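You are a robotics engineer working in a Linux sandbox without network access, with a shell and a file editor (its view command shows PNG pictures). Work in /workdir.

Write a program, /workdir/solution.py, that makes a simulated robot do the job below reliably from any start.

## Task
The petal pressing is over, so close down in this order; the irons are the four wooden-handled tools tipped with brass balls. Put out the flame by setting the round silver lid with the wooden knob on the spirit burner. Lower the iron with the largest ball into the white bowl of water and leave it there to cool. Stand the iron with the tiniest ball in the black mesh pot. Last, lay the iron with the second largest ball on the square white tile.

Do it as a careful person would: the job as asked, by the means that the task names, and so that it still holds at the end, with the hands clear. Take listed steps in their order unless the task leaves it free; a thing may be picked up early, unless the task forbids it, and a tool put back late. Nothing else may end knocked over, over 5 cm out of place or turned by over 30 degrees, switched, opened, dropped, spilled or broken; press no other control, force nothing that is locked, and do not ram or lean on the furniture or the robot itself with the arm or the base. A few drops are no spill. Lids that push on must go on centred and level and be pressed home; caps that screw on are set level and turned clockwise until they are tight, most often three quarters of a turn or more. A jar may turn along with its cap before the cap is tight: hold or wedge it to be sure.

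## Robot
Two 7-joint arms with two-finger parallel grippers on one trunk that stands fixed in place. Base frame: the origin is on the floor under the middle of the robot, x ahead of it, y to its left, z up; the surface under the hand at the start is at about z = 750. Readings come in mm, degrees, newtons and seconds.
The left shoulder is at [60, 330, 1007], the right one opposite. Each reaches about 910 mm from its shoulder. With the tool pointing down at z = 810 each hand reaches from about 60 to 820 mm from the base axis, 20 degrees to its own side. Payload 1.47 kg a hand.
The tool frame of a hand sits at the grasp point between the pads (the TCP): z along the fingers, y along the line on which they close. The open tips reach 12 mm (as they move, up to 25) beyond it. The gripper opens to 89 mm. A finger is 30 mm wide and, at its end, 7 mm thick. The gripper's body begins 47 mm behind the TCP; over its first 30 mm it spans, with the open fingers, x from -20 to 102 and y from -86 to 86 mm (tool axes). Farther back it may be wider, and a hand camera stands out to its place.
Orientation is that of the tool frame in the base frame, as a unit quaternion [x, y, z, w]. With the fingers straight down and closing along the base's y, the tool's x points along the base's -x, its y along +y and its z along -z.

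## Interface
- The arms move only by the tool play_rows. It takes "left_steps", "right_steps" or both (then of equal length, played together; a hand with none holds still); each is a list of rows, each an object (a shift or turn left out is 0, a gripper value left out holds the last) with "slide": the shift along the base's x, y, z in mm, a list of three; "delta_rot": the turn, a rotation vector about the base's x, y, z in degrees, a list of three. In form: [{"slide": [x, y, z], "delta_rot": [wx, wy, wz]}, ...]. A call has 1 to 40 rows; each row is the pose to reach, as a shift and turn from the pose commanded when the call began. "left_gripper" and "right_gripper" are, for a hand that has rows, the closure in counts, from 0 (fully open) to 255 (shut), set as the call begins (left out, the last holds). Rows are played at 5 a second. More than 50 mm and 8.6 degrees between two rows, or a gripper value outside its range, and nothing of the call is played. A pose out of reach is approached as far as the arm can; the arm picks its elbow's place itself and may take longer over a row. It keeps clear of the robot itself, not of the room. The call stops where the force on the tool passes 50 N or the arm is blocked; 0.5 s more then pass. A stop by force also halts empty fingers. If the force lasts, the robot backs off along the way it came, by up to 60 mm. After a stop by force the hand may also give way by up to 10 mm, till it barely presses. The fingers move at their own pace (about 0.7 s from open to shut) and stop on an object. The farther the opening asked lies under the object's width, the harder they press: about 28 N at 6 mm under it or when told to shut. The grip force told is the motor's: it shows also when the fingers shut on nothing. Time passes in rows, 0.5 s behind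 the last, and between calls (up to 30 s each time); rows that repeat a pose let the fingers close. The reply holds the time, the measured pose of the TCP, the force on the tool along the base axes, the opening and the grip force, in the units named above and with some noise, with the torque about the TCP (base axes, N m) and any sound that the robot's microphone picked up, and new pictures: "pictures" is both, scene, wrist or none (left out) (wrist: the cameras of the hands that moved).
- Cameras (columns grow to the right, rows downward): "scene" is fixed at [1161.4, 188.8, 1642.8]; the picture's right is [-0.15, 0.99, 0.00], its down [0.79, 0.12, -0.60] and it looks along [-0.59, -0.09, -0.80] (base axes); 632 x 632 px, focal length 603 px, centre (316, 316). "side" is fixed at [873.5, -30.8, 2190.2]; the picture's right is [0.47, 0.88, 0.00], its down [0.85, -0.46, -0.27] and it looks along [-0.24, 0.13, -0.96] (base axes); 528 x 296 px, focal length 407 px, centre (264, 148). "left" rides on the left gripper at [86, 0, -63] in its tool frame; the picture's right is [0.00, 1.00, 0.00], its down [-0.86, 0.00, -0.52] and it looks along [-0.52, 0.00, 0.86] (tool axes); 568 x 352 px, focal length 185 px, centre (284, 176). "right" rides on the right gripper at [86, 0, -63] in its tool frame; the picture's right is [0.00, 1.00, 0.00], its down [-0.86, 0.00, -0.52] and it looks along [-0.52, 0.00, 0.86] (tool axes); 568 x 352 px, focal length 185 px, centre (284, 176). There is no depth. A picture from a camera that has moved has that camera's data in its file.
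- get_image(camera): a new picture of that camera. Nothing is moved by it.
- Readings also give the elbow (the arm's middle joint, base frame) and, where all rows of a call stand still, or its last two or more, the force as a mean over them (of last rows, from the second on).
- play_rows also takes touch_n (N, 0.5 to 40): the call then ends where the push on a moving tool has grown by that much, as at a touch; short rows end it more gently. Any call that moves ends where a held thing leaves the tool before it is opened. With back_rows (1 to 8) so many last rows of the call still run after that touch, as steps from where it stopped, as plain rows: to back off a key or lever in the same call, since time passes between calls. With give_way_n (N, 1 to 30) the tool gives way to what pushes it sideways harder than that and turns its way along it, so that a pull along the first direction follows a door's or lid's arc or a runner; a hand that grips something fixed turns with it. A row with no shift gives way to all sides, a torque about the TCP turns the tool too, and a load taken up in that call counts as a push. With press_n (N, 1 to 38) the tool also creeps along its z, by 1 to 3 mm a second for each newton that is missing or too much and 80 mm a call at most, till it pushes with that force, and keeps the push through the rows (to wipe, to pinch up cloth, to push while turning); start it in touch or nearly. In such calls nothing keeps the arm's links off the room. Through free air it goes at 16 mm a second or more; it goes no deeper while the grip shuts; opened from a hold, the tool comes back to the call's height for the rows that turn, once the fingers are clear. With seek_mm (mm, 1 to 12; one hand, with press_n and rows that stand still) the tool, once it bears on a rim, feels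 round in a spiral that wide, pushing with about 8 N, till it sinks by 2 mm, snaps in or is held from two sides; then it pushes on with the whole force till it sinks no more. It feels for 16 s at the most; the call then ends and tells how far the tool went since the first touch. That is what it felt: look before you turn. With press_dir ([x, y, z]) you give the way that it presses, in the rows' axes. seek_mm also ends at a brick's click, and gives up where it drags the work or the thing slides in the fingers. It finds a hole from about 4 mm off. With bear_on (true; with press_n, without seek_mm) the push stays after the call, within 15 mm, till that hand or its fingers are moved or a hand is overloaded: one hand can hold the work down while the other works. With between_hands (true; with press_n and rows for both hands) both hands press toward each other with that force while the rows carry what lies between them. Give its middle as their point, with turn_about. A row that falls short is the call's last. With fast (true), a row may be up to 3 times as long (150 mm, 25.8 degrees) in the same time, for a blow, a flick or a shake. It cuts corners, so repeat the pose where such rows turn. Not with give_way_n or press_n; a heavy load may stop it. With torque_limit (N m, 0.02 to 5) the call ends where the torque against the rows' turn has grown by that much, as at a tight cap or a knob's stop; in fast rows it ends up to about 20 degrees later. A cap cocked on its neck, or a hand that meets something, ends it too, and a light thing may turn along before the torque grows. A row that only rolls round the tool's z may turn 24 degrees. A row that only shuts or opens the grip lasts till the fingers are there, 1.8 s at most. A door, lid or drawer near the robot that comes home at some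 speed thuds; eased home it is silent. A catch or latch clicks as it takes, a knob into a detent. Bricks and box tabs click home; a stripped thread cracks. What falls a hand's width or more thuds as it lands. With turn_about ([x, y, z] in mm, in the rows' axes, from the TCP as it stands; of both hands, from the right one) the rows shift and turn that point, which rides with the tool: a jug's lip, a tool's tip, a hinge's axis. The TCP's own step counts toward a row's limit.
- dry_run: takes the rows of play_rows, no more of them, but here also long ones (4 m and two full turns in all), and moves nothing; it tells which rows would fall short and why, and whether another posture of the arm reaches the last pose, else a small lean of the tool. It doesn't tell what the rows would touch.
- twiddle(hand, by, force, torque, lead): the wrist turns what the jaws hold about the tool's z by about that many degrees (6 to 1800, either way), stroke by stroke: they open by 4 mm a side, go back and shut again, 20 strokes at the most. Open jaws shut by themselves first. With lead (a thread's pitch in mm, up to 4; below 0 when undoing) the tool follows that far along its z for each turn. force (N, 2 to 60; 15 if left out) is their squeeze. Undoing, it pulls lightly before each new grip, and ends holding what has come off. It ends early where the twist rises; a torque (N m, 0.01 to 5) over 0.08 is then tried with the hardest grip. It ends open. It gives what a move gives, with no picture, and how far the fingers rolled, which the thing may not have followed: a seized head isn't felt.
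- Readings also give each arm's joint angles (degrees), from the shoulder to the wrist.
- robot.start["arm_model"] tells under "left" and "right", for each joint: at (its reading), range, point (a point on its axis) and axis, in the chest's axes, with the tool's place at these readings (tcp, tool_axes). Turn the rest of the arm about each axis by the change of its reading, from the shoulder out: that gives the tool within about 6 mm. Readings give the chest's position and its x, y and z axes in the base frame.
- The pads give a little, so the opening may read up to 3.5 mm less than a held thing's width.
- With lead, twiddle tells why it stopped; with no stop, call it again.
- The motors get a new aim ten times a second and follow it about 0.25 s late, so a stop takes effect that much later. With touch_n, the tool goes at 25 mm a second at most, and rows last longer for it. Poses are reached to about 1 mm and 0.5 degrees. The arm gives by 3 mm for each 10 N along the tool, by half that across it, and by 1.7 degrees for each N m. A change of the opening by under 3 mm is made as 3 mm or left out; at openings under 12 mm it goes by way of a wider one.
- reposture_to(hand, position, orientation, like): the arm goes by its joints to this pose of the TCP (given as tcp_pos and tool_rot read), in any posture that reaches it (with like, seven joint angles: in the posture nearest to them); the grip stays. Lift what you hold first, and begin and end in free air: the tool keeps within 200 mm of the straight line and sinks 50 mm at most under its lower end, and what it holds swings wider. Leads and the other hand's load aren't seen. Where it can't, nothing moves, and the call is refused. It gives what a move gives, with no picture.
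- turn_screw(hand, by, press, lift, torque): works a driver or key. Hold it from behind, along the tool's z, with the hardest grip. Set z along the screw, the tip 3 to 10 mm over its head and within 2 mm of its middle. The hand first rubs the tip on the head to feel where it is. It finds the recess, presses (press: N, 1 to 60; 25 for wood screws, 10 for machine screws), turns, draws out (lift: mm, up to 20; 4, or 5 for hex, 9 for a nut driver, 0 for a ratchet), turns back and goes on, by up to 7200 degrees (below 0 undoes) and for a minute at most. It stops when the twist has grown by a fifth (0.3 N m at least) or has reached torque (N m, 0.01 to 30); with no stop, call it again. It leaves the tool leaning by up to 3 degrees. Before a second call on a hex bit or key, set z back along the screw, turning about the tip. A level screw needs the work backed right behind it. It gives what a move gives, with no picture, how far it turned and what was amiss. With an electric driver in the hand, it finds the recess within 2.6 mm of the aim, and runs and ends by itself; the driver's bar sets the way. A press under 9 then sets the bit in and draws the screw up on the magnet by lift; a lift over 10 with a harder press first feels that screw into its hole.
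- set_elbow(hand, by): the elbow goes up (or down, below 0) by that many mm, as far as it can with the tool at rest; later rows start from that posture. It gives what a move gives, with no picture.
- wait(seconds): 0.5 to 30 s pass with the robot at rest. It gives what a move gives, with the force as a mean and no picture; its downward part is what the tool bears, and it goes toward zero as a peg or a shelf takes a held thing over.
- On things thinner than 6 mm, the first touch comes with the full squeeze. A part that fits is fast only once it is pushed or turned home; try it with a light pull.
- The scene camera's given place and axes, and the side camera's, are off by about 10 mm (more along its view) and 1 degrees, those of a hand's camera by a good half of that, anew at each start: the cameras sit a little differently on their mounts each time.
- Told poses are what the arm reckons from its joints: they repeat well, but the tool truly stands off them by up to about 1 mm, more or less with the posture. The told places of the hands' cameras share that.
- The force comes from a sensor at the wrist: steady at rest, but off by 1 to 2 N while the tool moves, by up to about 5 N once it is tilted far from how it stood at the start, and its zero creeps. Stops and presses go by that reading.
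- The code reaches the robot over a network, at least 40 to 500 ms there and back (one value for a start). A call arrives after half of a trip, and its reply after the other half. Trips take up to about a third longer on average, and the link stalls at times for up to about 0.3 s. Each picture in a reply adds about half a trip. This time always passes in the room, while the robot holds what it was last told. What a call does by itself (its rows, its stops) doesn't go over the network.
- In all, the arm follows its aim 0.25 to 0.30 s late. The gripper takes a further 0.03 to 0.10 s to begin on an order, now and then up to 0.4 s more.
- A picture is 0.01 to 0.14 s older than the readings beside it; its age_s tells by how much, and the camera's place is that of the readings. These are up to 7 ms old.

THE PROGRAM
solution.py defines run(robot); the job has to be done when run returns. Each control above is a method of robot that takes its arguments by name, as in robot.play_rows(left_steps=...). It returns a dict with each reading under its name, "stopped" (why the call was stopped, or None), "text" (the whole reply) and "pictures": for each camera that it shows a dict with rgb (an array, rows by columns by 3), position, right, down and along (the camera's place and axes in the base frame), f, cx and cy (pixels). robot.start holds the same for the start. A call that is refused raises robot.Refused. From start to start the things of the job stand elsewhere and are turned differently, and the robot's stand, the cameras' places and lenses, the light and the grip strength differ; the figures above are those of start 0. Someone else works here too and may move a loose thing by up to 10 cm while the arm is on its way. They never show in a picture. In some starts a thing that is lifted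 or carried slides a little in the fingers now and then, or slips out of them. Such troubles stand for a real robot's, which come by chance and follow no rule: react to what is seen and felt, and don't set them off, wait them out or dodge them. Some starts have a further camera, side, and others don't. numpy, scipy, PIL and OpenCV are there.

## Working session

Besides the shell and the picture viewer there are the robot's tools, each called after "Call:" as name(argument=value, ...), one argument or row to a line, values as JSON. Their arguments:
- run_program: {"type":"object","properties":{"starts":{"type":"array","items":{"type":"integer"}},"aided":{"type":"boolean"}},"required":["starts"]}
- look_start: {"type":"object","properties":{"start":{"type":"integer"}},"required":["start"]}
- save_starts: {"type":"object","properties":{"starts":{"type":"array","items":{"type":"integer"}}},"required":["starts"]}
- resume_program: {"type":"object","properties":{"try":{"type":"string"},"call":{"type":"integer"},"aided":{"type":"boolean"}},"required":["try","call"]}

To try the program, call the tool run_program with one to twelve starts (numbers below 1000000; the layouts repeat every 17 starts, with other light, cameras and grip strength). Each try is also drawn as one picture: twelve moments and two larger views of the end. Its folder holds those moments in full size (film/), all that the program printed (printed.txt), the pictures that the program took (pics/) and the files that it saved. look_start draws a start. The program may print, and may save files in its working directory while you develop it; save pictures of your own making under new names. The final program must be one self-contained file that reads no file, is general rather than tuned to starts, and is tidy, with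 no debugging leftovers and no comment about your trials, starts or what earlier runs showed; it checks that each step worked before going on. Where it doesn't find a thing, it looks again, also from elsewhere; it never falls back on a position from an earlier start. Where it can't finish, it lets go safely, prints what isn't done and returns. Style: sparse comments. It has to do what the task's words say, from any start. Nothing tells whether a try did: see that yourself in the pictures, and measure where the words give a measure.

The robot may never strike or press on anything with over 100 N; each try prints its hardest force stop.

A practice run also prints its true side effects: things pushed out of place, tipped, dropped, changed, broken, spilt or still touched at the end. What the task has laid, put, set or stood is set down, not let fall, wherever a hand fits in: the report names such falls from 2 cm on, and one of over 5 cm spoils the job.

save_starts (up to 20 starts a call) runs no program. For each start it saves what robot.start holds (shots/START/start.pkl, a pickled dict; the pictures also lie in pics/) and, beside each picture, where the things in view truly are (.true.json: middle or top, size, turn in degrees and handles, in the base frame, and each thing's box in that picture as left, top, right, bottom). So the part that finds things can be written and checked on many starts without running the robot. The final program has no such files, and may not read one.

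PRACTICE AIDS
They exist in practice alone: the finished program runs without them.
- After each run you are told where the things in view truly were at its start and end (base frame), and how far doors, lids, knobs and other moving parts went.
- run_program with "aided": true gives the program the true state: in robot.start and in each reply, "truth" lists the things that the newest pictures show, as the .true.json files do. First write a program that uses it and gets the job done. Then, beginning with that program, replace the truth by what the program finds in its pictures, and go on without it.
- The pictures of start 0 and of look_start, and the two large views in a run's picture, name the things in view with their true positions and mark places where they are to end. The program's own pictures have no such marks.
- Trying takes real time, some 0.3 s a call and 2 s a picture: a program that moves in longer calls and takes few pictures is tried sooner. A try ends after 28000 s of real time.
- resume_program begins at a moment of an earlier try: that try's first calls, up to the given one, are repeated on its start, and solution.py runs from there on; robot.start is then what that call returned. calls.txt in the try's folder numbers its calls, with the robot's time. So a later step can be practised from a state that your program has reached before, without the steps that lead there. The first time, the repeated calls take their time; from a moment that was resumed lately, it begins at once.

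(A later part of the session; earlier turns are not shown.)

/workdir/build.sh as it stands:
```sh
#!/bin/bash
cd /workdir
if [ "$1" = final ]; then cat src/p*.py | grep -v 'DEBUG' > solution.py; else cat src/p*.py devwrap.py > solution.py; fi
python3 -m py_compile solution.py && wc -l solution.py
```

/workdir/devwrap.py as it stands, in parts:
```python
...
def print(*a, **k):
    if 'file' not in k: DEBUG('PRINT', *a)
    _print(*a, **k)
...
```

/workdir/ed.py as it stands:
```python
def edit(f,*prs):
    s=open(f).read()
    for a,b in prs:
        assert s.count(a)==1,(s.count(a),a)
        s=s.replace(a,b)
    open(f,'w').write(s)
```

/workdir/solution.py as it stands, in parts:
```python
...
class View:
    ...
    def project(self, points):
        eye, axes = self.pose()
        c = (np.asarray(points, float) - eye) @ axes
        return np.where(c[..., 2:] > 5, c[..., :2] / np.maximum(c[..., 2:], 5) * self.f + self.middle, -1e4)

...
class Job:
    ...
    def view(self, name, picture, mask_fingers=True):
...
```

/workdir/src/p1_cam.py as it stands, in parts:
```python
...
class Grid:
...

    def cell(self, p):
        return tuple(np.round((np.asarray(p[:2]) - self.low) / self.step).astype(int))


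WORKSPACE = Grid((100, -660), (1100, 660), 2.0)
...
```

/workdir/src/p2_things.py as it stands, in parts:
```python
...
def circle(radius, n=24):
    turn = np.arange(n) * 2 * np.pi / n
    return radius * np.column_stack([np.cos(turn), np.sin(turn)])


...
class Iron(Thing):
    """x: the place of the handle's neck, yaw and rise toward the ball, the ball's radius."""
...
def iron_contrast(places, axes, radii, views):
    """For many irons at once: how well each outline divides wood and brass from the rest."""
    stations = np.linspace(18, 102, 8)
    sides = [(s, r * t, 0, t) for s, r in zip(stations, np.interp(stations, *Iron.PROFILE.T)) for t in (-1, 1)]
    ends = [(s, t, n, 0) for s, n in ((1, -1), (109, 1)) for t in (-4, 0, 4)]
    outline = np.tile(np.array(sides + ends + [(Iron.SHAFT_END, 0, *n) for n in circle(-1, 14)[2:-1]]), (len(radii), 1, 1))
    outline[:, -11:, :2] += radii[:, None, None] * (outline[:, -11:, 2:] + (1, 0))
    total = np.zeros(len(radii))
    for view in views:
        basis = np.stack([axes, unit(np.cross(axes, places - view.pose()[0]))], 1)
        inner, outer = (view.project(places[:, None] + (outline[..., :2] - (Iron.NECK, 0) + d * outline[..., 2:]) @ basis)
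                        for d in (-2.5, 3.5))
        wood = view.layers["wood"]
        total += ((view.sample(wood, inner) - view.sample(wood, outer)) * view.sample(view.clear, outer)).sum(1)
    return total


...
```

```bash
cd /workdir && sed -n 1200,1530p solution.py; awk 'length>120{print FILENAME": "FNR": "length}' solution.py; python3 -m pyflakes solution.py 2>&1 | head; grep -n DEBUG src/*.py
```

```text
                    fits.append(fit(guess, views, (5, 3, 2), (3, 3, 3, 0.1, 0.1)))
                thing = max(fits, key=lambda lid: lid.support - np.linalg.norm(lid.mouth - expected.mouth) / 150)
            if thing.support * thing.seen > 0.4:
                self.hold = Hold(thing, pose)
                return float(np.abs(thing.balls() - expected.balls()).max())
            self.go(pose[0] + 25 * UP)
        raise Trouble(f"the {self.carried} isn't seen in the hand")

    def bring_over(self, name, plan):
        """Carries to the pose that plan() gives, until the goal and the hold are as they were planned for."""
        for _ in range(6):
            planned, pose = self.things[name], plan()
            self.travel(*pose, but=[name])
            slid = self.inspect_hold()
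            moved = shifted(self.locate(name), planned)
            if slid < 8 and moved < 8 and np.linalg.norm(self.arm.pose[0] - pose[0]) < 10:
                return
        raise Trouble(f"could not line up with the {name}")

    def let_go(self, gap, retreat):
        self.things[self.carried] = self.hold.thing_at(self.arm.pose)
        self.carried = self.hold = None
        for opening in np.arange(self.arm.gap + 5, gap - 4, 10):
            self.arm.grip(opening)
        self.arm.grip(gap)
        self.go(self.arm.pose[0] + retreat, step=12)

    def lying_pose(self, middle, yaw):
        """The hand's pose with the held iron lying level there, and the iron's pivot and ball."""
        iron, hold, along = self.hold.thing, self.hold, direction(yaw)
        pivot, ball = (middle + along * ((point - iron.middle) @ iron.axis) for point in (hold.pivot, iron.ball))
        return hold.pose_for(hold.pivot, pivot, tool_frame(yaw, self.grasp_tilt()) @ hold.frame.T), pivot, ball

    def grasp_tilt(self):
        return float(np.clip(90 - np.degrees(np.arccos(self.hold.thing.axis @ self.hold.frame[:, 2])), -10, 20))

    def laying_poses(self, middle, yaw):
        """From the ball's touching down to the handle's."""
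        pose, pivot, ball = self.lying_pose(middle, yaw)
        return arc(pose, pivot, ball, max(-self.hold.thing_at(pose).x[4], 0))[::-1]

    def lay_iron(self, middle, yaw):
        poses = [(p + 2 * UP, frame) for p, frame in self.laying_poses(middle, yaw)]
        self.travel(poses[0][0] + 40 * UP, poses[0][1])
        if self.go(*poses[0], step=10, touch=6) and self.arm.pose[0][2] > poses[0][0][2] + 8:
            raise Trouble("something is in the way")
        self.play(poses, touch=6)
        self.go(self.arm.pose[0] - 8 * UP, step=1.5, touch=3)
        self.let_go(42, 70 * UP)

    def put_back(self):
        """Sets down what is held where it was taken from, and leaves the hand open and clear."""
        if self.hold:
            home = self.things[self.carried]
            with contextlib.suppress(Trouble):
                if isinstance(home, Iron):
                    self.lay_iron(home.middle, home.x[3])
                else:
                    self.travel(*self.hold.pose_for(self.hold.thing.place, home.place + 20 * UP, np.eye(3)))
        if self.hold:
            self.go(self.arm.pose[0] - (lowest(self.body(self.arm.pose)) - TABLE + 8) * UP, step=3, touch=3)
            self.let_go(42, 70 * UP)
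        self.go(*self.raised(self.arm.pose, OVER_CLUTTER))
        self.arm.grip(OPEN)

    # ---- the lid

    def choose_lid_grasp(self):
        lid, seat, options = self.things["lid"], self.things["burner"].place + 30 * UP, []
        yaws = np.arange(0, 360, 20)
        for arm in self.arms:
            poses = [lid_grasp(yaw, lid) for yaw in yaws] + [(seat, tool_frame(yaw)) for yaw in yaws]
            strains = arm.model.postures(poses)[1].reshape(2, -1).sum(0) + self.setbacks[arm]
            for yaw, strain, pose in zip(yaws, strains, poses):
                hides_burner = abs(np.cos(np.radians(yaw - azimuth(seat - lid.place))))
                options.append((strain + hides_burner + self.crowding(pose, 50, "lid"), arm, yaw))
        cost, arm, yaw = min(options, key=lambda option: option[0])
        if not np.isfinite(cost):
            raise OutOfReach("the lid or the burner is out of reach")
        return arm, 50, functools.partial(lid_grasp, yaw)

    def lid_pose(self, offset):
        """The hand's pose with the lid level and this far from its seat."""
        lid = self.hold.thing
        turn = turn_between(lid.axis, UP) if elevation(lid.axis) < 87 else np.eye(3)
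        return self.hold.pose_for(lid.mouth, self.things["burner"].seat + offset, turn)

    def seat_lid(self, miss):
        """Lowers the lid till it touches; returns whether it has gone down to its seat."""
        p, frame = self.lid_pose(np.append(miss, 0))
        self.go(p + 45 * UP, frame)
        touched = self.go(p + 20 * UP, frame, touch=4) or self.go(p - 8 * UP, frame, step=2, touch=3)
        if touched and self.arm.pose[0][2] < p[2] + 6:
            return True
        self.go(p + 55 * UP, frame)
        return False

    def cover_burner(self, name):
        self.grasp(name, self.choose_lid_grasp)
        self.go(self.arm.pose[0] + 40 * UP)
        self.inspect_hold()
        sideways = self.arm.pose[1][:, 1] * (1, 1, 0)
        sideways *= np.sign(sideways @ (self.arm.pose[0] - self.things["burner"].place))
        for miss in np.vstack([[0, 0], [0, 0], circle(3.5, 6)]):
            self.bring_over("burner", lambda: self.lid_pose(95 * sideways + 55 * UP))
            if self.seat_lid(miss):
                self.let_go(42, 90 * UP)
                return
        raise Trouble("the lid doesn't go onto the burner")

    def is_on_burner(self, name):
        seated = Lid([*(self.things["burner"].seat + Lid.KNOB_HEIGHT * UP), 0, 0])
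        views = self.look()
        lid = fit(seated, views, (8, 4, 2.5), (8, 8, 8, 0.01, 0.01))
        if lid.support < 0.45 or np.abs(lid.place - seated.place).max() > 7:
            return False
        if self.flame_shows():
            self.arm.call("wait", seconds=4)
            if self.flame_shows():
                return False
        self.things[name] = lid
        return True

    def flame_shows(self):
        points = ring(self.things["burner"].place + 7 * UP, 19)[0]
        shares = [view.sample(np.maximum(view.layers["wood"], view.layers["blue"]), view.project(points)[None]).mean()
                  for view in self.look(self.cameras) if view.sees(points).all()]
        return min(shares, default=0) > 0.2

    # ---- the bowl

    def quench_pose(self, hold, yaw, height):
        bowl, iron = self.things["bowl"], hold.thing
        rest = bowl.place + 4 * direction(yaw) + (iron.radius - Bowl.DEPTH + height) * UP
        return hold.pose_for(iron.ball, rest, hold.pointing(yaw, -36.5))

    def quench_yaw(self):
        """The heading in the bowl that is easy on the arm and keeps the handle clear of the work to come."""
        yaws = np.arange(0, 360, 15)
        poses = [self.quench_pose(self.hold, yaw, 0) for yaw in yaws]
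        costs = self.arm.model.postures(poses)[1] + np.abs(wrap(yaws - self.hold.thing.x[3])) / 120
        later = [self.things[name].station(s) for name in ("tiny iron", "medium iron") for s in (0, 100, 200)]
        later += [self.things["tile"].place, self.things["pot"].place, self.things["pot"].place - (150, 0, 0)]
        for i, pose in enumerate(poses):
            room = min(apart(self.hold.thing_at(pose).station(20), spot) for spot in later)
            costs[i] += self.crowding(pose, 50, "bowl") + 3 * ramp(room, 170, 50)
        if not np.isfinite(costs.min()):
            raise OutOfReach("the bowl is out of reach")
        return yaws[costs.argmin()]

    def is_in_bowl(self, name):
        bowl, radius = self.things["bowl"], self.things[name].radius
        places, axes = [], []
        for yaw, beyond in itertools.product(range(0, 360, 2), (-8, 0, 8, 16)):
            axes.append(direction(yaw, -32 + 0.45 * beyond))
            ball = bowl.place + beyond * direction(yaw) + (radius - Bowl.DEPTH) * UP
            places.append(ball - axes[-1] * (Iron.SHAFT_END + radius - Iron.NECK))
        iron = best_iron(places, axes, radius, self.look())
        if iron.support < 0.5 or apart(iron.ball, bowl.place) > 30 or iron.ball[2] > bowl.place[2] - 20:
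            return False
        self.things[name] = iron
        return True

    def quench(self, name):
        self.grasp(name, lambda: self.iron_grasps(name, (82, 74, 90), (10, 0, 22))[0][1:])
        self.lift_iron(swings=True)
        self.bring_over("bowl", lambda: self.quench_pose(self.hold, self.quench_yaw(), 68))
        yaw = self.hold.thing.x[3]
        self.go(*self.quench_pose(self.hold, yaw, 60))
        if not self.go(*self.quench_pose(self.hold, yaw, 8), step=8, touch=3):
            self.go(*self.quench_pose(self.hold, yaw, -4), step=1.5, touch=2)
        if self.arm.pose[0][2] > self.quench_pose(self.hold, yaw, 12)[0][2]:
            raise Trouble("the iron met something above the bowl's bottom")
        self.let_go(50, 100 * UP)

    # ---- the pot

    def standing_poses(self, arm, hold):
        """Poses that stand the iron on the pot's floor, leaning a little, as (cost, pose), the cheapest first."""
        pot, iron, poses = self.things["pot"], hold.thing, []
        outward = unit(pot.place - arm.model.shoulder)
        for yaw, roll in itertools.product(range(0, 360, 20), range(0, 360, 15)):
            axis = direction(yaw, -75)
            turn = rot(axis * roll) @ turn_between(iron.axis, axis)
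            fingers = turn @ hold.frame[:, 2]
            if fingers[2] < -0.2 and fingers @ outward > 0.1:
                poses.append(self.standing_pose(hold, turn))
        if not poses:
            return []
        places, frames = (np.array(part) for part in zip(*poses))
        joints, costs = arm.model.postures(poses)
        costs += arm.model.solve(places + Pot.ENTRY * UP, frames, joints)[1]
        obstacles = self.obstacles()
        for i in np.flatnonzero(np.isfinite(costs)):
            balls = arm.model.balls(joints[i], 60)
            room = min(clearance(balls, obstacles), lowest(balls) - TABLE - 45)
            costs[i] += 2 * ramp(room, 30, 5) if room > 5 else np.inf
        return [(costs[i], poses[i]) for i in np.argsort(costs) if np.isfinite(costs[i])]

    def standing_pose(self, hold, turn):
        iron = hold.thing
        foot = self.things["pot"].place + 3 * direction(azimuth(turn @ iron.axis)) + (iron.radius - Pot.DEPTH) * UP
        return hold.pose_for(iron.ball, foot, turn)

    def choose_standing_grasp(self, name):
        options, grasps = [], self.iron_grasps(name, (42, 32), (35, 22, 45, 10))
        for arm in self.arms:
            for cost, _, gap, pose_on in [grasp for grasp in grasps if grasp[1] is arm]:
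                poses = self.standing_poses(arm, Hold(self.things[name], pose_on(self.things[name])))
                if poses:
                    options.append((cost + poses[0][0], arm, gap, pose_on))
                    break
        return min(options or grasps, key=lambda option: option[0])[1:]

    def pose_over_pot(self):
        here = self.arm.pose[1]
        options = self.standing_poses(self.arm, self.hold)
        if not options:
            raise OutOfReach("the pot is out of reach")
        p, frame = min(options, key=lambda o: o[0] + np.linalg.norm(rotvec(o[1][1] @ here.T)) / 200)[1]
        return p + Pot.ENTRY * UP, frame

    def is_in_pot(self, name):
        pot, radius = self.things["pot"], self.things[name].radius
        places, axes = [], []
        for yaw, beyond, skew in itertools.product(range(0, 360, 4), range(0, 35, 4), (-12, 0, 12)):
            axes.append(direction(yaw, -74 + 0.52 * beyond))
            ball = pot.place + beyond * direction(yaw) + skew * direction(yaw + 90) + (radius - Pot.DEPTH) * UP
            places.append(ball - axes[-1] * (Iron.SHAFT_END + radius - Iron.NECK))
        iron = best_iron(places, axes, radius, self.look())
        if iron.support < 0.3 or apart(iron.ball, pot.place) > 45 or iron.x[4] > -45:
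            return False
        self.things[name] = iron
        return True

    def stand_in_pot(self, name):
        self.grasp(name, lambda: self.choose_standing_grasp(name))
        self.lift_iron(swings=False)
        if not self.standing_poses(self.arm, self.hold):
            self.lay_iron(*self.tile_place())
            raise OutOfReach("the iron is passed on to the other arm")
        self.bring_over("pot", self.pose_over_pot)
        p, frame = self.standing_pose(self.hold, np.eye(3))
        self.go(p + (Pot.ENTRY - 8) * UP, frame)
        if not self.go(p + 8 * UP, frame, step=8, touch=3):
            self.go(p - 8 * UP, frame, step=1.5, touch=2)
        if self.arm.pose[0][2] > p[2] + 14:
            self.go(p + Pot.ENTRY * UP, frame)
            raise Trouble("the iron met something above the pot's floor")
        self.let_go(60, -65 * frame[:, 2])

    # ---- the tile

    def tile_place(self):
        """The iron goes along the diagonal that suits the arm best."""
        tile = self.things["tile"]
        middle, yaws = tile.place + Iron.THICKEST * UP, tile.x[3] + np.arange(45, 360, 90)
        poses = [self.lying_pose(middle, yaw)[0] for yaw in yaws]
        costs = self.arm.model.postures(poses)[1] + np.abs(wrap(yaws - self.hold.thing.x[3])) / 120
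        costs += [self.crowding(pose, 42) for pose in poses]
        if not np.isfinite(costs.min()):
            raise OutOfReach("the tile is out of reach")
        return middle, yaws[costs.argmin()]

    def pose_over_tile(self):
        p, frame = self.laying_poses(*self.tile_place())[0]
        return p + 65 * UP, frame

    def is_on_tile(self, name):
        iron, tile = self.locate(name), self.locate("tile")
        ends = (np.array([iron.station(13), iron.ball]) - tile.place) @ rot(UP * tile.x[3])
        return np.abs(ends[:, :2]).max() < Tile.HALF - 5 and np.abs(ends[:, 2] - Iron.THICKEST).max() < 8

    def lay_on_tile(self, name):
        self.grasp(name, lambda: self.iron_grasps(name, (92, 82, 72), (10, 0, 22))[0][1:])
        self.lift_iron(swings=False)
        self.bring_over("tile", self.pose_over_tile)
        self.lay_iron(*self.tile_place())

    # ---- all together

    def confirm(self, name, goal, check):
        """Checks from here, else from two more sides, that the thing is where it belongs."""
        if check(name):
            return True
        outward = azimuth(self.things[goal].place - self.arm.model.shoulder)
        for yaw in (outward - 35, outward + 35):
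            with contextlib.suppress(OutOfReach):
                self.aim(*self.things[goal].place[:2], 340, yaw, 35)
                if goal != "burner":
                    self.spot(goal, self.look())
                if check(name):
                    return True
        return False

    def attempt(self, name, goal, move, check):
        self.setbacks = dict.fromkeys(self.arms, 0)
        for _ in range(ATTEMPTS):
            try:
                self.refresh()
                move(name)
            except (Trouble, self.robot.Refused) as trouble:
                print(f"{STEPS[name]}: {trouble}")
                self.setbacks[self.arm] += 3 * isinstance(trouble, OutOfReach)
                with contextlib.suppress(Trouble, self.robot.Refused):
                    self.put_back()
            if self.hold:
                break
            if apart(self.things[name].place, self.things[goal].place) < 130 and self.confirm(name, goal, check):
                self.placed.append(name)
                return
        raise Trouble(f"giving up on the {name}")

    def close_down(self):
        self.survey()
        self.attempt("lid", "burner", self.cover_burner, self.is_on_burner)
        self.attempt("large iron", "bowl", self.quench, self.is_in_bowl)
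        self.attempt("tiny iron", "pot", self.stand_in_pot, self.is_in_pot)
        self.attempt("medium iron", "tile", self.lay_on_tile, self.is_on_tile)


def run(robot):
    job = Job(robot)
    for part in (job.close_down, job.put_back, lambda: job.park(job.arm)):
        try:
            part()
        except (Trouble, robot.Refused) as trouble:
            print(trouble)
    left = [step for name, step in STEPS.items() if name not in job.placed]
    print("Not done: " + "; ".join(left) if left else "Done.")
solution.py: 609: 123
solution.py: 614: 122
python3.13: No module named pyflakes
src/p1_cam.py:191:        DEBUG('calib', reach, len(tracks), np.bincount(which), round(misfit, 2), np.histogram(height[firmness > .1], np.arange(-6, 14, 1))[0])
src/p2_things.py:342:        found[-1].score = scores[i]  # DEBUG
src/p2_things.py:388:            score = guess.score  # DEBUG
src/p2_things.py:392:            DEBUG('    cand', kind.__name__, fits[-1].x, round(score, 2), round(fits[-1].support, 2), round(fits[-1].seen, 2))
src/p3_arm.py:158:        DEBUG('dry', reply['text'][:200])
src/p4_job.py:291:            DEBUG('at grasp', height > self.ledge + 2, round(height, 1), still.x, still.support, shifted(still, thing))
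src/p4_job.py:356:            DEBUG('hold', expected.x, thing.x, thing.support, thing.seen)
src/p4_job.py:447:        DEBUG('seat', touched, self.arm.pose[0] - p)
src/p4_job.py:470:        DEBUG('on burner', lid.x, lid.place - seated.place, lid.support)
src/p4_job.py:484:        DEBUG('flame', shares)
src/p4_job.py:516:        DEBUG('in bowl', iron.x, iron.ball, iron.support, iron.seen)
src/p4_job.py:571:        DEBUG('stand options', [(round(o[0], 2), o[1].hand, o[2], o[3].args) for o in options])
src/p4_job.py:590:        DEBUG('in pot', iron.x, iron.ball, iron.support, iron.seen)
```

```bash
cd /workdir && python3 - <<'E'
from ed import edit
edit('src/p2_things.py',
("""    outline = np.tile(np.array(sides + ends + [(Iron.SHAFT_END, 0, *n) for n in circle(-1, 14)[2:-1]]), (len(radii), 1, 1))
""","""    ball = [(Iron.SHAFT_END, 0, *n) for n in circle(-1, 14)[2:-1]]
    outline = np.tile(np.array(sides + ends + ball), (len(radii), 1, 1))
"""),
("""    outline[:, -11:, :2] += radii[:, None, None] * (outline[:, -11:, 2:] + (1, 0))
""","""    outline[:, -len(ball):, :2] += radii[:, None, None] * (outline[:, -len(ball):, 2:] + (1, 0))
    points, normals = outline[..., :2] - (Iron.NECK, 0), outline[..., 2:]
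"""),
("""        inner, outer = (view.project(places[:, None] + (outline[..., :2] - (Iron.NECK, 0) + d * outline[..., 2:]) @ basis)
                        for d in (-2.5, 3.5))
""","""        inner, outer = (view.project(places[:, None] + (points + d * normals) @ basis) for d in (-2.5, 3.5))
"""))
E
sed -n 150,162p src/p3_arm.py; sed -n 384,394p src/p2_things.py
./build.sh final; awk 'length>120{print FNR": "length}' solution.py
python3 - <<'E'
import ast,re,collections
s=open('/workdir/solution.py').read()
t=ast.parse(s)
names=collections.Counter(re.findall(r'[A-Za-z_]\w*',s))
for n in ast.walk(t):
    if isinstance(n,(ast.FunctionDef,ast.ClassDef)) and names[n.name]<2: print('unused def',n.name)
    if isinstance(n,ast.Name) and isinstance(n.ctx,ast.Store) and names[n.id]<2: print('unused',n.id,n.lineno)
    if isinstance(n,ast.Attribute) and isinstance(n.ctx,ast.Store) and names[n.attr]<2: print('unused attr',n.attr,n.lineno)
for f in ast.walk(t):
    if isinstance(f,ast.FunctionDef):
        st={n.id for n in ast.walk(f) if isinstance(n,ast.Name) and isinstance(n.ctx,ast.Store)}
        ld={n.id for n in ast.walk(f) if isinstance(n,ast.Name) and isinstance(n.ctx,ast.Load)}
        ar={a.arg for a in f.args.args}
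        if (st|ar)-ld-{'_','self','cls'}: print(f.name,(st|ar)-ld-{'_','self','cls'})
E
cat devwrap.py | head -80
```

```text
    def rows(self, poses):
        p0, frame0 = self.pose
        return {self.hand + "_steps": [{"slide": (p - p0).tolist(), "delta_rot": rotvec(frame @ frame0.T).tolist()}
                                       for p, frame in poses]}

    def can_follow(self, poses):
        picked = np.unique(np.linspace(0, len(poses) - 1, 30).round().astype(int))
        reply = self.robot.dry_run(**self.rows([poses[i] for i in picked]))
        DEBUG('dry', reply['text'][:200])
        return self.hand + " hand would fall short" not in reply

    def call(self, control, **arguments):
        reply = getattr(self.robot, control)(**arguments)
    fits = []
    for guess in candidates(kind, views, grid, 7 if kind is Iron else 3):
        near = [view for view in views if view.sees(ring(guess.place, 40)[0]).any()]
        near = sorted(near, key=lambda view: np.linalg.norm(view.pose()[0] - guess.place) / view.f)[:6]
        if near:
            score = guess.score  # DEBUG
            if kind is Iron:
                guess = size_ball(fit(size_ball(guess, near), near, (6,)), near)
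            fits.append(fit(guess, near))
            DEBUG('    cand', kind.__name__, fits[-1].x, round(score, 2), round(fits[-1].support, 2), round(fits[-1].seen, 2))
    found = []
1530 solution.py
unused def run
unused def cell
at {'turn'}
at {'turn'}
outline {'eye'}
outline {'eye'}
outline {'eye'}


# ---- dev wrapper
import pickle, time, traceback, sys
np.set_printoptions(precision=1, suppress=True, linewidth=200, legacy='1.25')
_LOG = open('log.txt', 'w'); _S = dict(t=0); _T = {}; _SH = []
def DEBUG(*a): print(_S['t'], *a, file=_LOG, flush=True)
_NAMES = {'lid': 'snuffer lid', 'burner': 'spirit burner', 'bowl': 'water bowl', 'pot': 'pen pot', 'tile': 'ceramic tile', **{n: n.replace(' ', ' ball ') for n in IRONS}}
def _err(name, th):
    t = _T.get(_NAMES[name])
    if t is None or th is None: return ''
    c = np.array(t.get('top', t.get('centre')))
    m = th.middle + 1.2 * th.axis if name in IRONS else th.place - 13 * th.axis if name == 'lid' else th.place - UP * {'burner': 21, 'bowl': 27, 'pot': 48, 'tile': 0 if 'top' in t else 4}[name]
    return f"ERR {m - c} true {c} {t['yaw']} {t.get('tilt')}" + (' BIG' if np.abs(m - c).max() > 3.5 else '')
class _Proxy:
    def __init__(s, r):
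        s.r = r; s.start = r.start; s.Refused = r.Refused; s.note(r.start)
    def note(s, o):
        for t in o.get('truth', []):
            a = _T.get(t['name']); _T[t['name']] = t
            if a and t['name'] in _NAMES.values() and t['name'] != _NAMES.get(getattr(_S.get('job'), 'carried', None)):
                c0, c1 = (np.array(x.get('top', x.get('centre'))) for x in (a, t))
                if apart(c0, c1) > 5: DEBUG('JUMP', t['name'], c0, c1, a['yaw'], t['yaw'], t.get('tilt'))
        _S.update({k: v for k, v in o.items() if k not in ('pictures', 'text', 'truth', 'arm_model')})
    def __getattr__(s, n):
        def f(**k):
            try: o = getattr(s.r, n)(**k)
            except s.Refused as e: DEBUG('REFUSED', n, e); raise
            s.note(o)
            if n in ('play_rows', 'reposture_to', 'wait'):
                h = k.get('hand') or ('left' if 'left_steps' in k else 'right')
                who = '<'.join(x.name for x in traceback.extract_stack()[-2::-1] if x.name not in ('call', 'follow', 'play', 'go')).split('<attempt')[0].split('<_s<')[0][:44]
                c = getattr(_S.get('job'), 'carried', None); t = _T.get(_NAMES.get(c))
                if t and any(x['name'] == t['name'] for x in o.get('truth', [])):
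                    rel = (np.array(t['centre']) - o[h + '_tcp_pos']) @ Rotation.from_quat(o[h + '_tool_rot']).as_matrix()
                    if _S.get('rel') is not None and np.linalg.norm(rel - _S['rel']) > 3 and 'let_go' not in who: DEBUG('REL', c, who, _S['rel'], rel, 'at', t['centre'])
                    _S['rel'] = rel
                elif who.startswith('grip<grasp'):
                    _S['rel'] = min(((np.array(x['centre']) - o[h + '_tcp_pos']) @ Rotation.from_quat(o[h + '_tool_rot']).as_matrix() for x in _T.values() if 'iron' in x['name'] or 'lid' in x['name']), key=lambda r: np.linalg.norm(r * (1, 5, 1)), default=None)
                DEBUG('  mv' if n == 'play_rows' else n.upper(), who, h[0], len(k.get(h + '_steps', [])), o[h + '_tcp_pos'], 'F', o[h + '_force'], 'gap', o[h + '_finger_gap'], o[h + '_grasp_force'], np.round(o[h + '_joint angles']).astype(int), (o['stopped'] or '').replace('the force on the tool changed by as much as was asked', 'TOUCH')[:90], [l for l in o['text'].split('\n') if 'sound' in l or 'heard' in l] or '')
            return o
        return f
_view = Job.view
def _v(self, name, picture, mask_fingers=True):
    v = _view(self, name, picture, mask_fingers)
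    st = [x.name for x in traceback.extract_stack()]
    tag = 'survey' if 'survey' in st else '/'.join(x for x in st[st.index('attempt') + 1:-1] if x not in ('look', '<listcomp>', '<lambda>') and x[0] != '_') if 'attempt' in st else 'other'
    _SH.append(dict(picture, rgb=cv2.imencode('.png', np.asarray(picture['rgb'], np.uint8))[1], clear=np.packbits(v.clear > .5), cam=name, tag=tag, state={k: x for k, x in _S.items() if k != 'job'}, truth=dict(_T), things={k: t.x for k, t in self.things.items()}, carried=self.carried, hold=self.hold and self.hold.thing_at(self.arm.pose).x, arm=self.arm.hand))
    v.index = len(_SH) - 1
    return v
Job.view = _v
_spot = Job.spot
def _sp(self, name, views, everywhere=False):
    last = self.things[name]; r = _spot(self, name, views, everywhere)
    DEBUG('spot', name, [v.index for v in views], 'NONE' if r is None else f'{r.x} sup {r.support:.2f} seen {r.seen:.1f}' + (f' MOVED {shifted(r, last):.0f}' if shifted(r, last) > 5 else ''), _err(name, r))
    return r
Job.spot = _sp
_ih = Job.inspect_hold
def _i(self, *a, **k):
    r = _ih(self, *a, **k); DEBUG('held', self.carried, len(_SH) - 1, 'SLID' if r > 4 else 'slid', round(r, 1), _err(self.carried, self.hold.thing)); return r
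Job.inspect_hold = _i
_sv = Job.survey
def _s(self):
    _S['job'] = self; _sv(self)
    for k, t in self.things.items(): DEBUG('found', k, t.x, round(t.support, 2), _err(k, t))
    _S['cams'] = {k: (c.mount, c.gains) for k, c in self.cameras.items()}; DEBUG('mounts', {k: c.mount for k, c in self.cameras.items()})
Job.survey = _s
_run = run; _print = print
def print(*a, **k):
    if 'file' not in k: DEBUG('PRINT', *a)
    _print(*a, **k)
def run(robot):
    try: _run(_Proxy(robot))
    finally:
        DEBUG('cpu', time.process_time()); pickle.dump(dict(shots=_SH, cams=_S.get('cams'), start={k: v for k, v in robot.start.items() if k != 'pictures'}), open('shots.pkl', 'wb'))
```

```bash
cd /workdir && python3 - <<'E'
from ed import edit
edit('src/p1_cam.py',
("""
    def cell(self, p):
        return tuple(np.round((np.asarray(p[:2]) - self.low) / self.step).astype(int))
""",""))
E
grep -h ' dry ' runs/013_start4*/log.txt | cut -c1-220 | sed 's/^[0-9.]* //' | cut -c1-90 | sort | uniq -c | sort -rn | head; grep -rn "would fall short" --include=*.txt --include=*.py . | grep -v '^./runs/01[0-3]' | cut -c1-260 | head -8
```

```text
    160 dry every row is in reach
./src/p3_arm.py:159:        return self.hand + " hand would fall short" not in reply
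./solution.py:813:        return self.hand + " hand would fall short" not in reply
./runs/007_start1/solution.py:809:        return self.hand + " hand would fall short" not in reply
./runs/008_start8/solution.py:810:        return self.hand + " hand would fall short" not in reply
./runs/009_start23/log.txt:214:180.4 dry left hand would fall short: row 27, 28, 29, 30 (row 27: joint 1 at its end (1 is at the shoulder); short by 5.0 mm and 1.0 degrees; another posture of the arm reaches the last pose)
./runs/009_start23/solution.py:818:        return self.hand + " hand would fall short" not in reply
./runs/008_start10/solution.py:810:        return self.hand + " hand would fall short" not in reply
./runs/009_start26/solution.py:818:        return self.hand + " hand would fall short" not in reply
```

```bash
cd /workdir && sed -n 211,219p runs/009_start23/log.txt | cut -c1-220; ./build.sh final; md5sum solution.py
```

```text
180.4   mv lift_iron<stand_in_pot l 8 [302.9, 290.5, 855.0] F [-1.3, -1.0, 0.8] gap 29.2 27.7 [ -12  -26   -5  164   36   60 -134]  
180.4 hold [297.2 212.  837.4 -94.2  -1.4   4.9] [297.4 211.6 836.3 -93.7  -1.5   4.9] 0.9506172839506173 1.62
180.4 held tiny iron 59 slid 1.4 ERR [-0.3 -0.8 -1.6] true [298. 217. 838.] 86.0 70
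180.4 dry left hand would fall short: row 27, 28, 29, 30 (row 27: joint 1 at its end (1 is at the shoulder); short by 5.0 mm and 1.0 degrees; another posture of the arm reaches the last pose)
184.2   mv swing_toward<travel<bring_over<stand_in_pot l 7 [302.3, 290.3, 1011.8] F [-1.4, -0.9, 0.4] gap 29.2 27.8 [ -15  -41   -5  148   29   88 -118]  
187.6 REPOSTURE_TO reposture<swing_toward<travel<bring_over<sta l 0 [783.0, -130.2, 1137.6] F [-3.7, -0.4, 0.9] gap 29.2 27.6 [  33   47   -3   56  -28   11 -144]  
187.6 dry every row is in reach
190.0   mv travel<bring_over<stand_in_pot l 8 [817.8, -149.2, 1030.9] F [-3.4, -0.9, 1.0] gap 29.2 27.6 [  33   67   -5   38  -27    9 -142]  
190.0 hold [ 848.7 -168.2  958.1  -40.   -74.9    4.9] [ 848.9 -167.5  959.3  -41.1  -75.8    4.9] 0.8554216867469879 1.66
1527 solution.py
17a0546d1ccd420ab8f6b17c6cfaa418  solution.py
```

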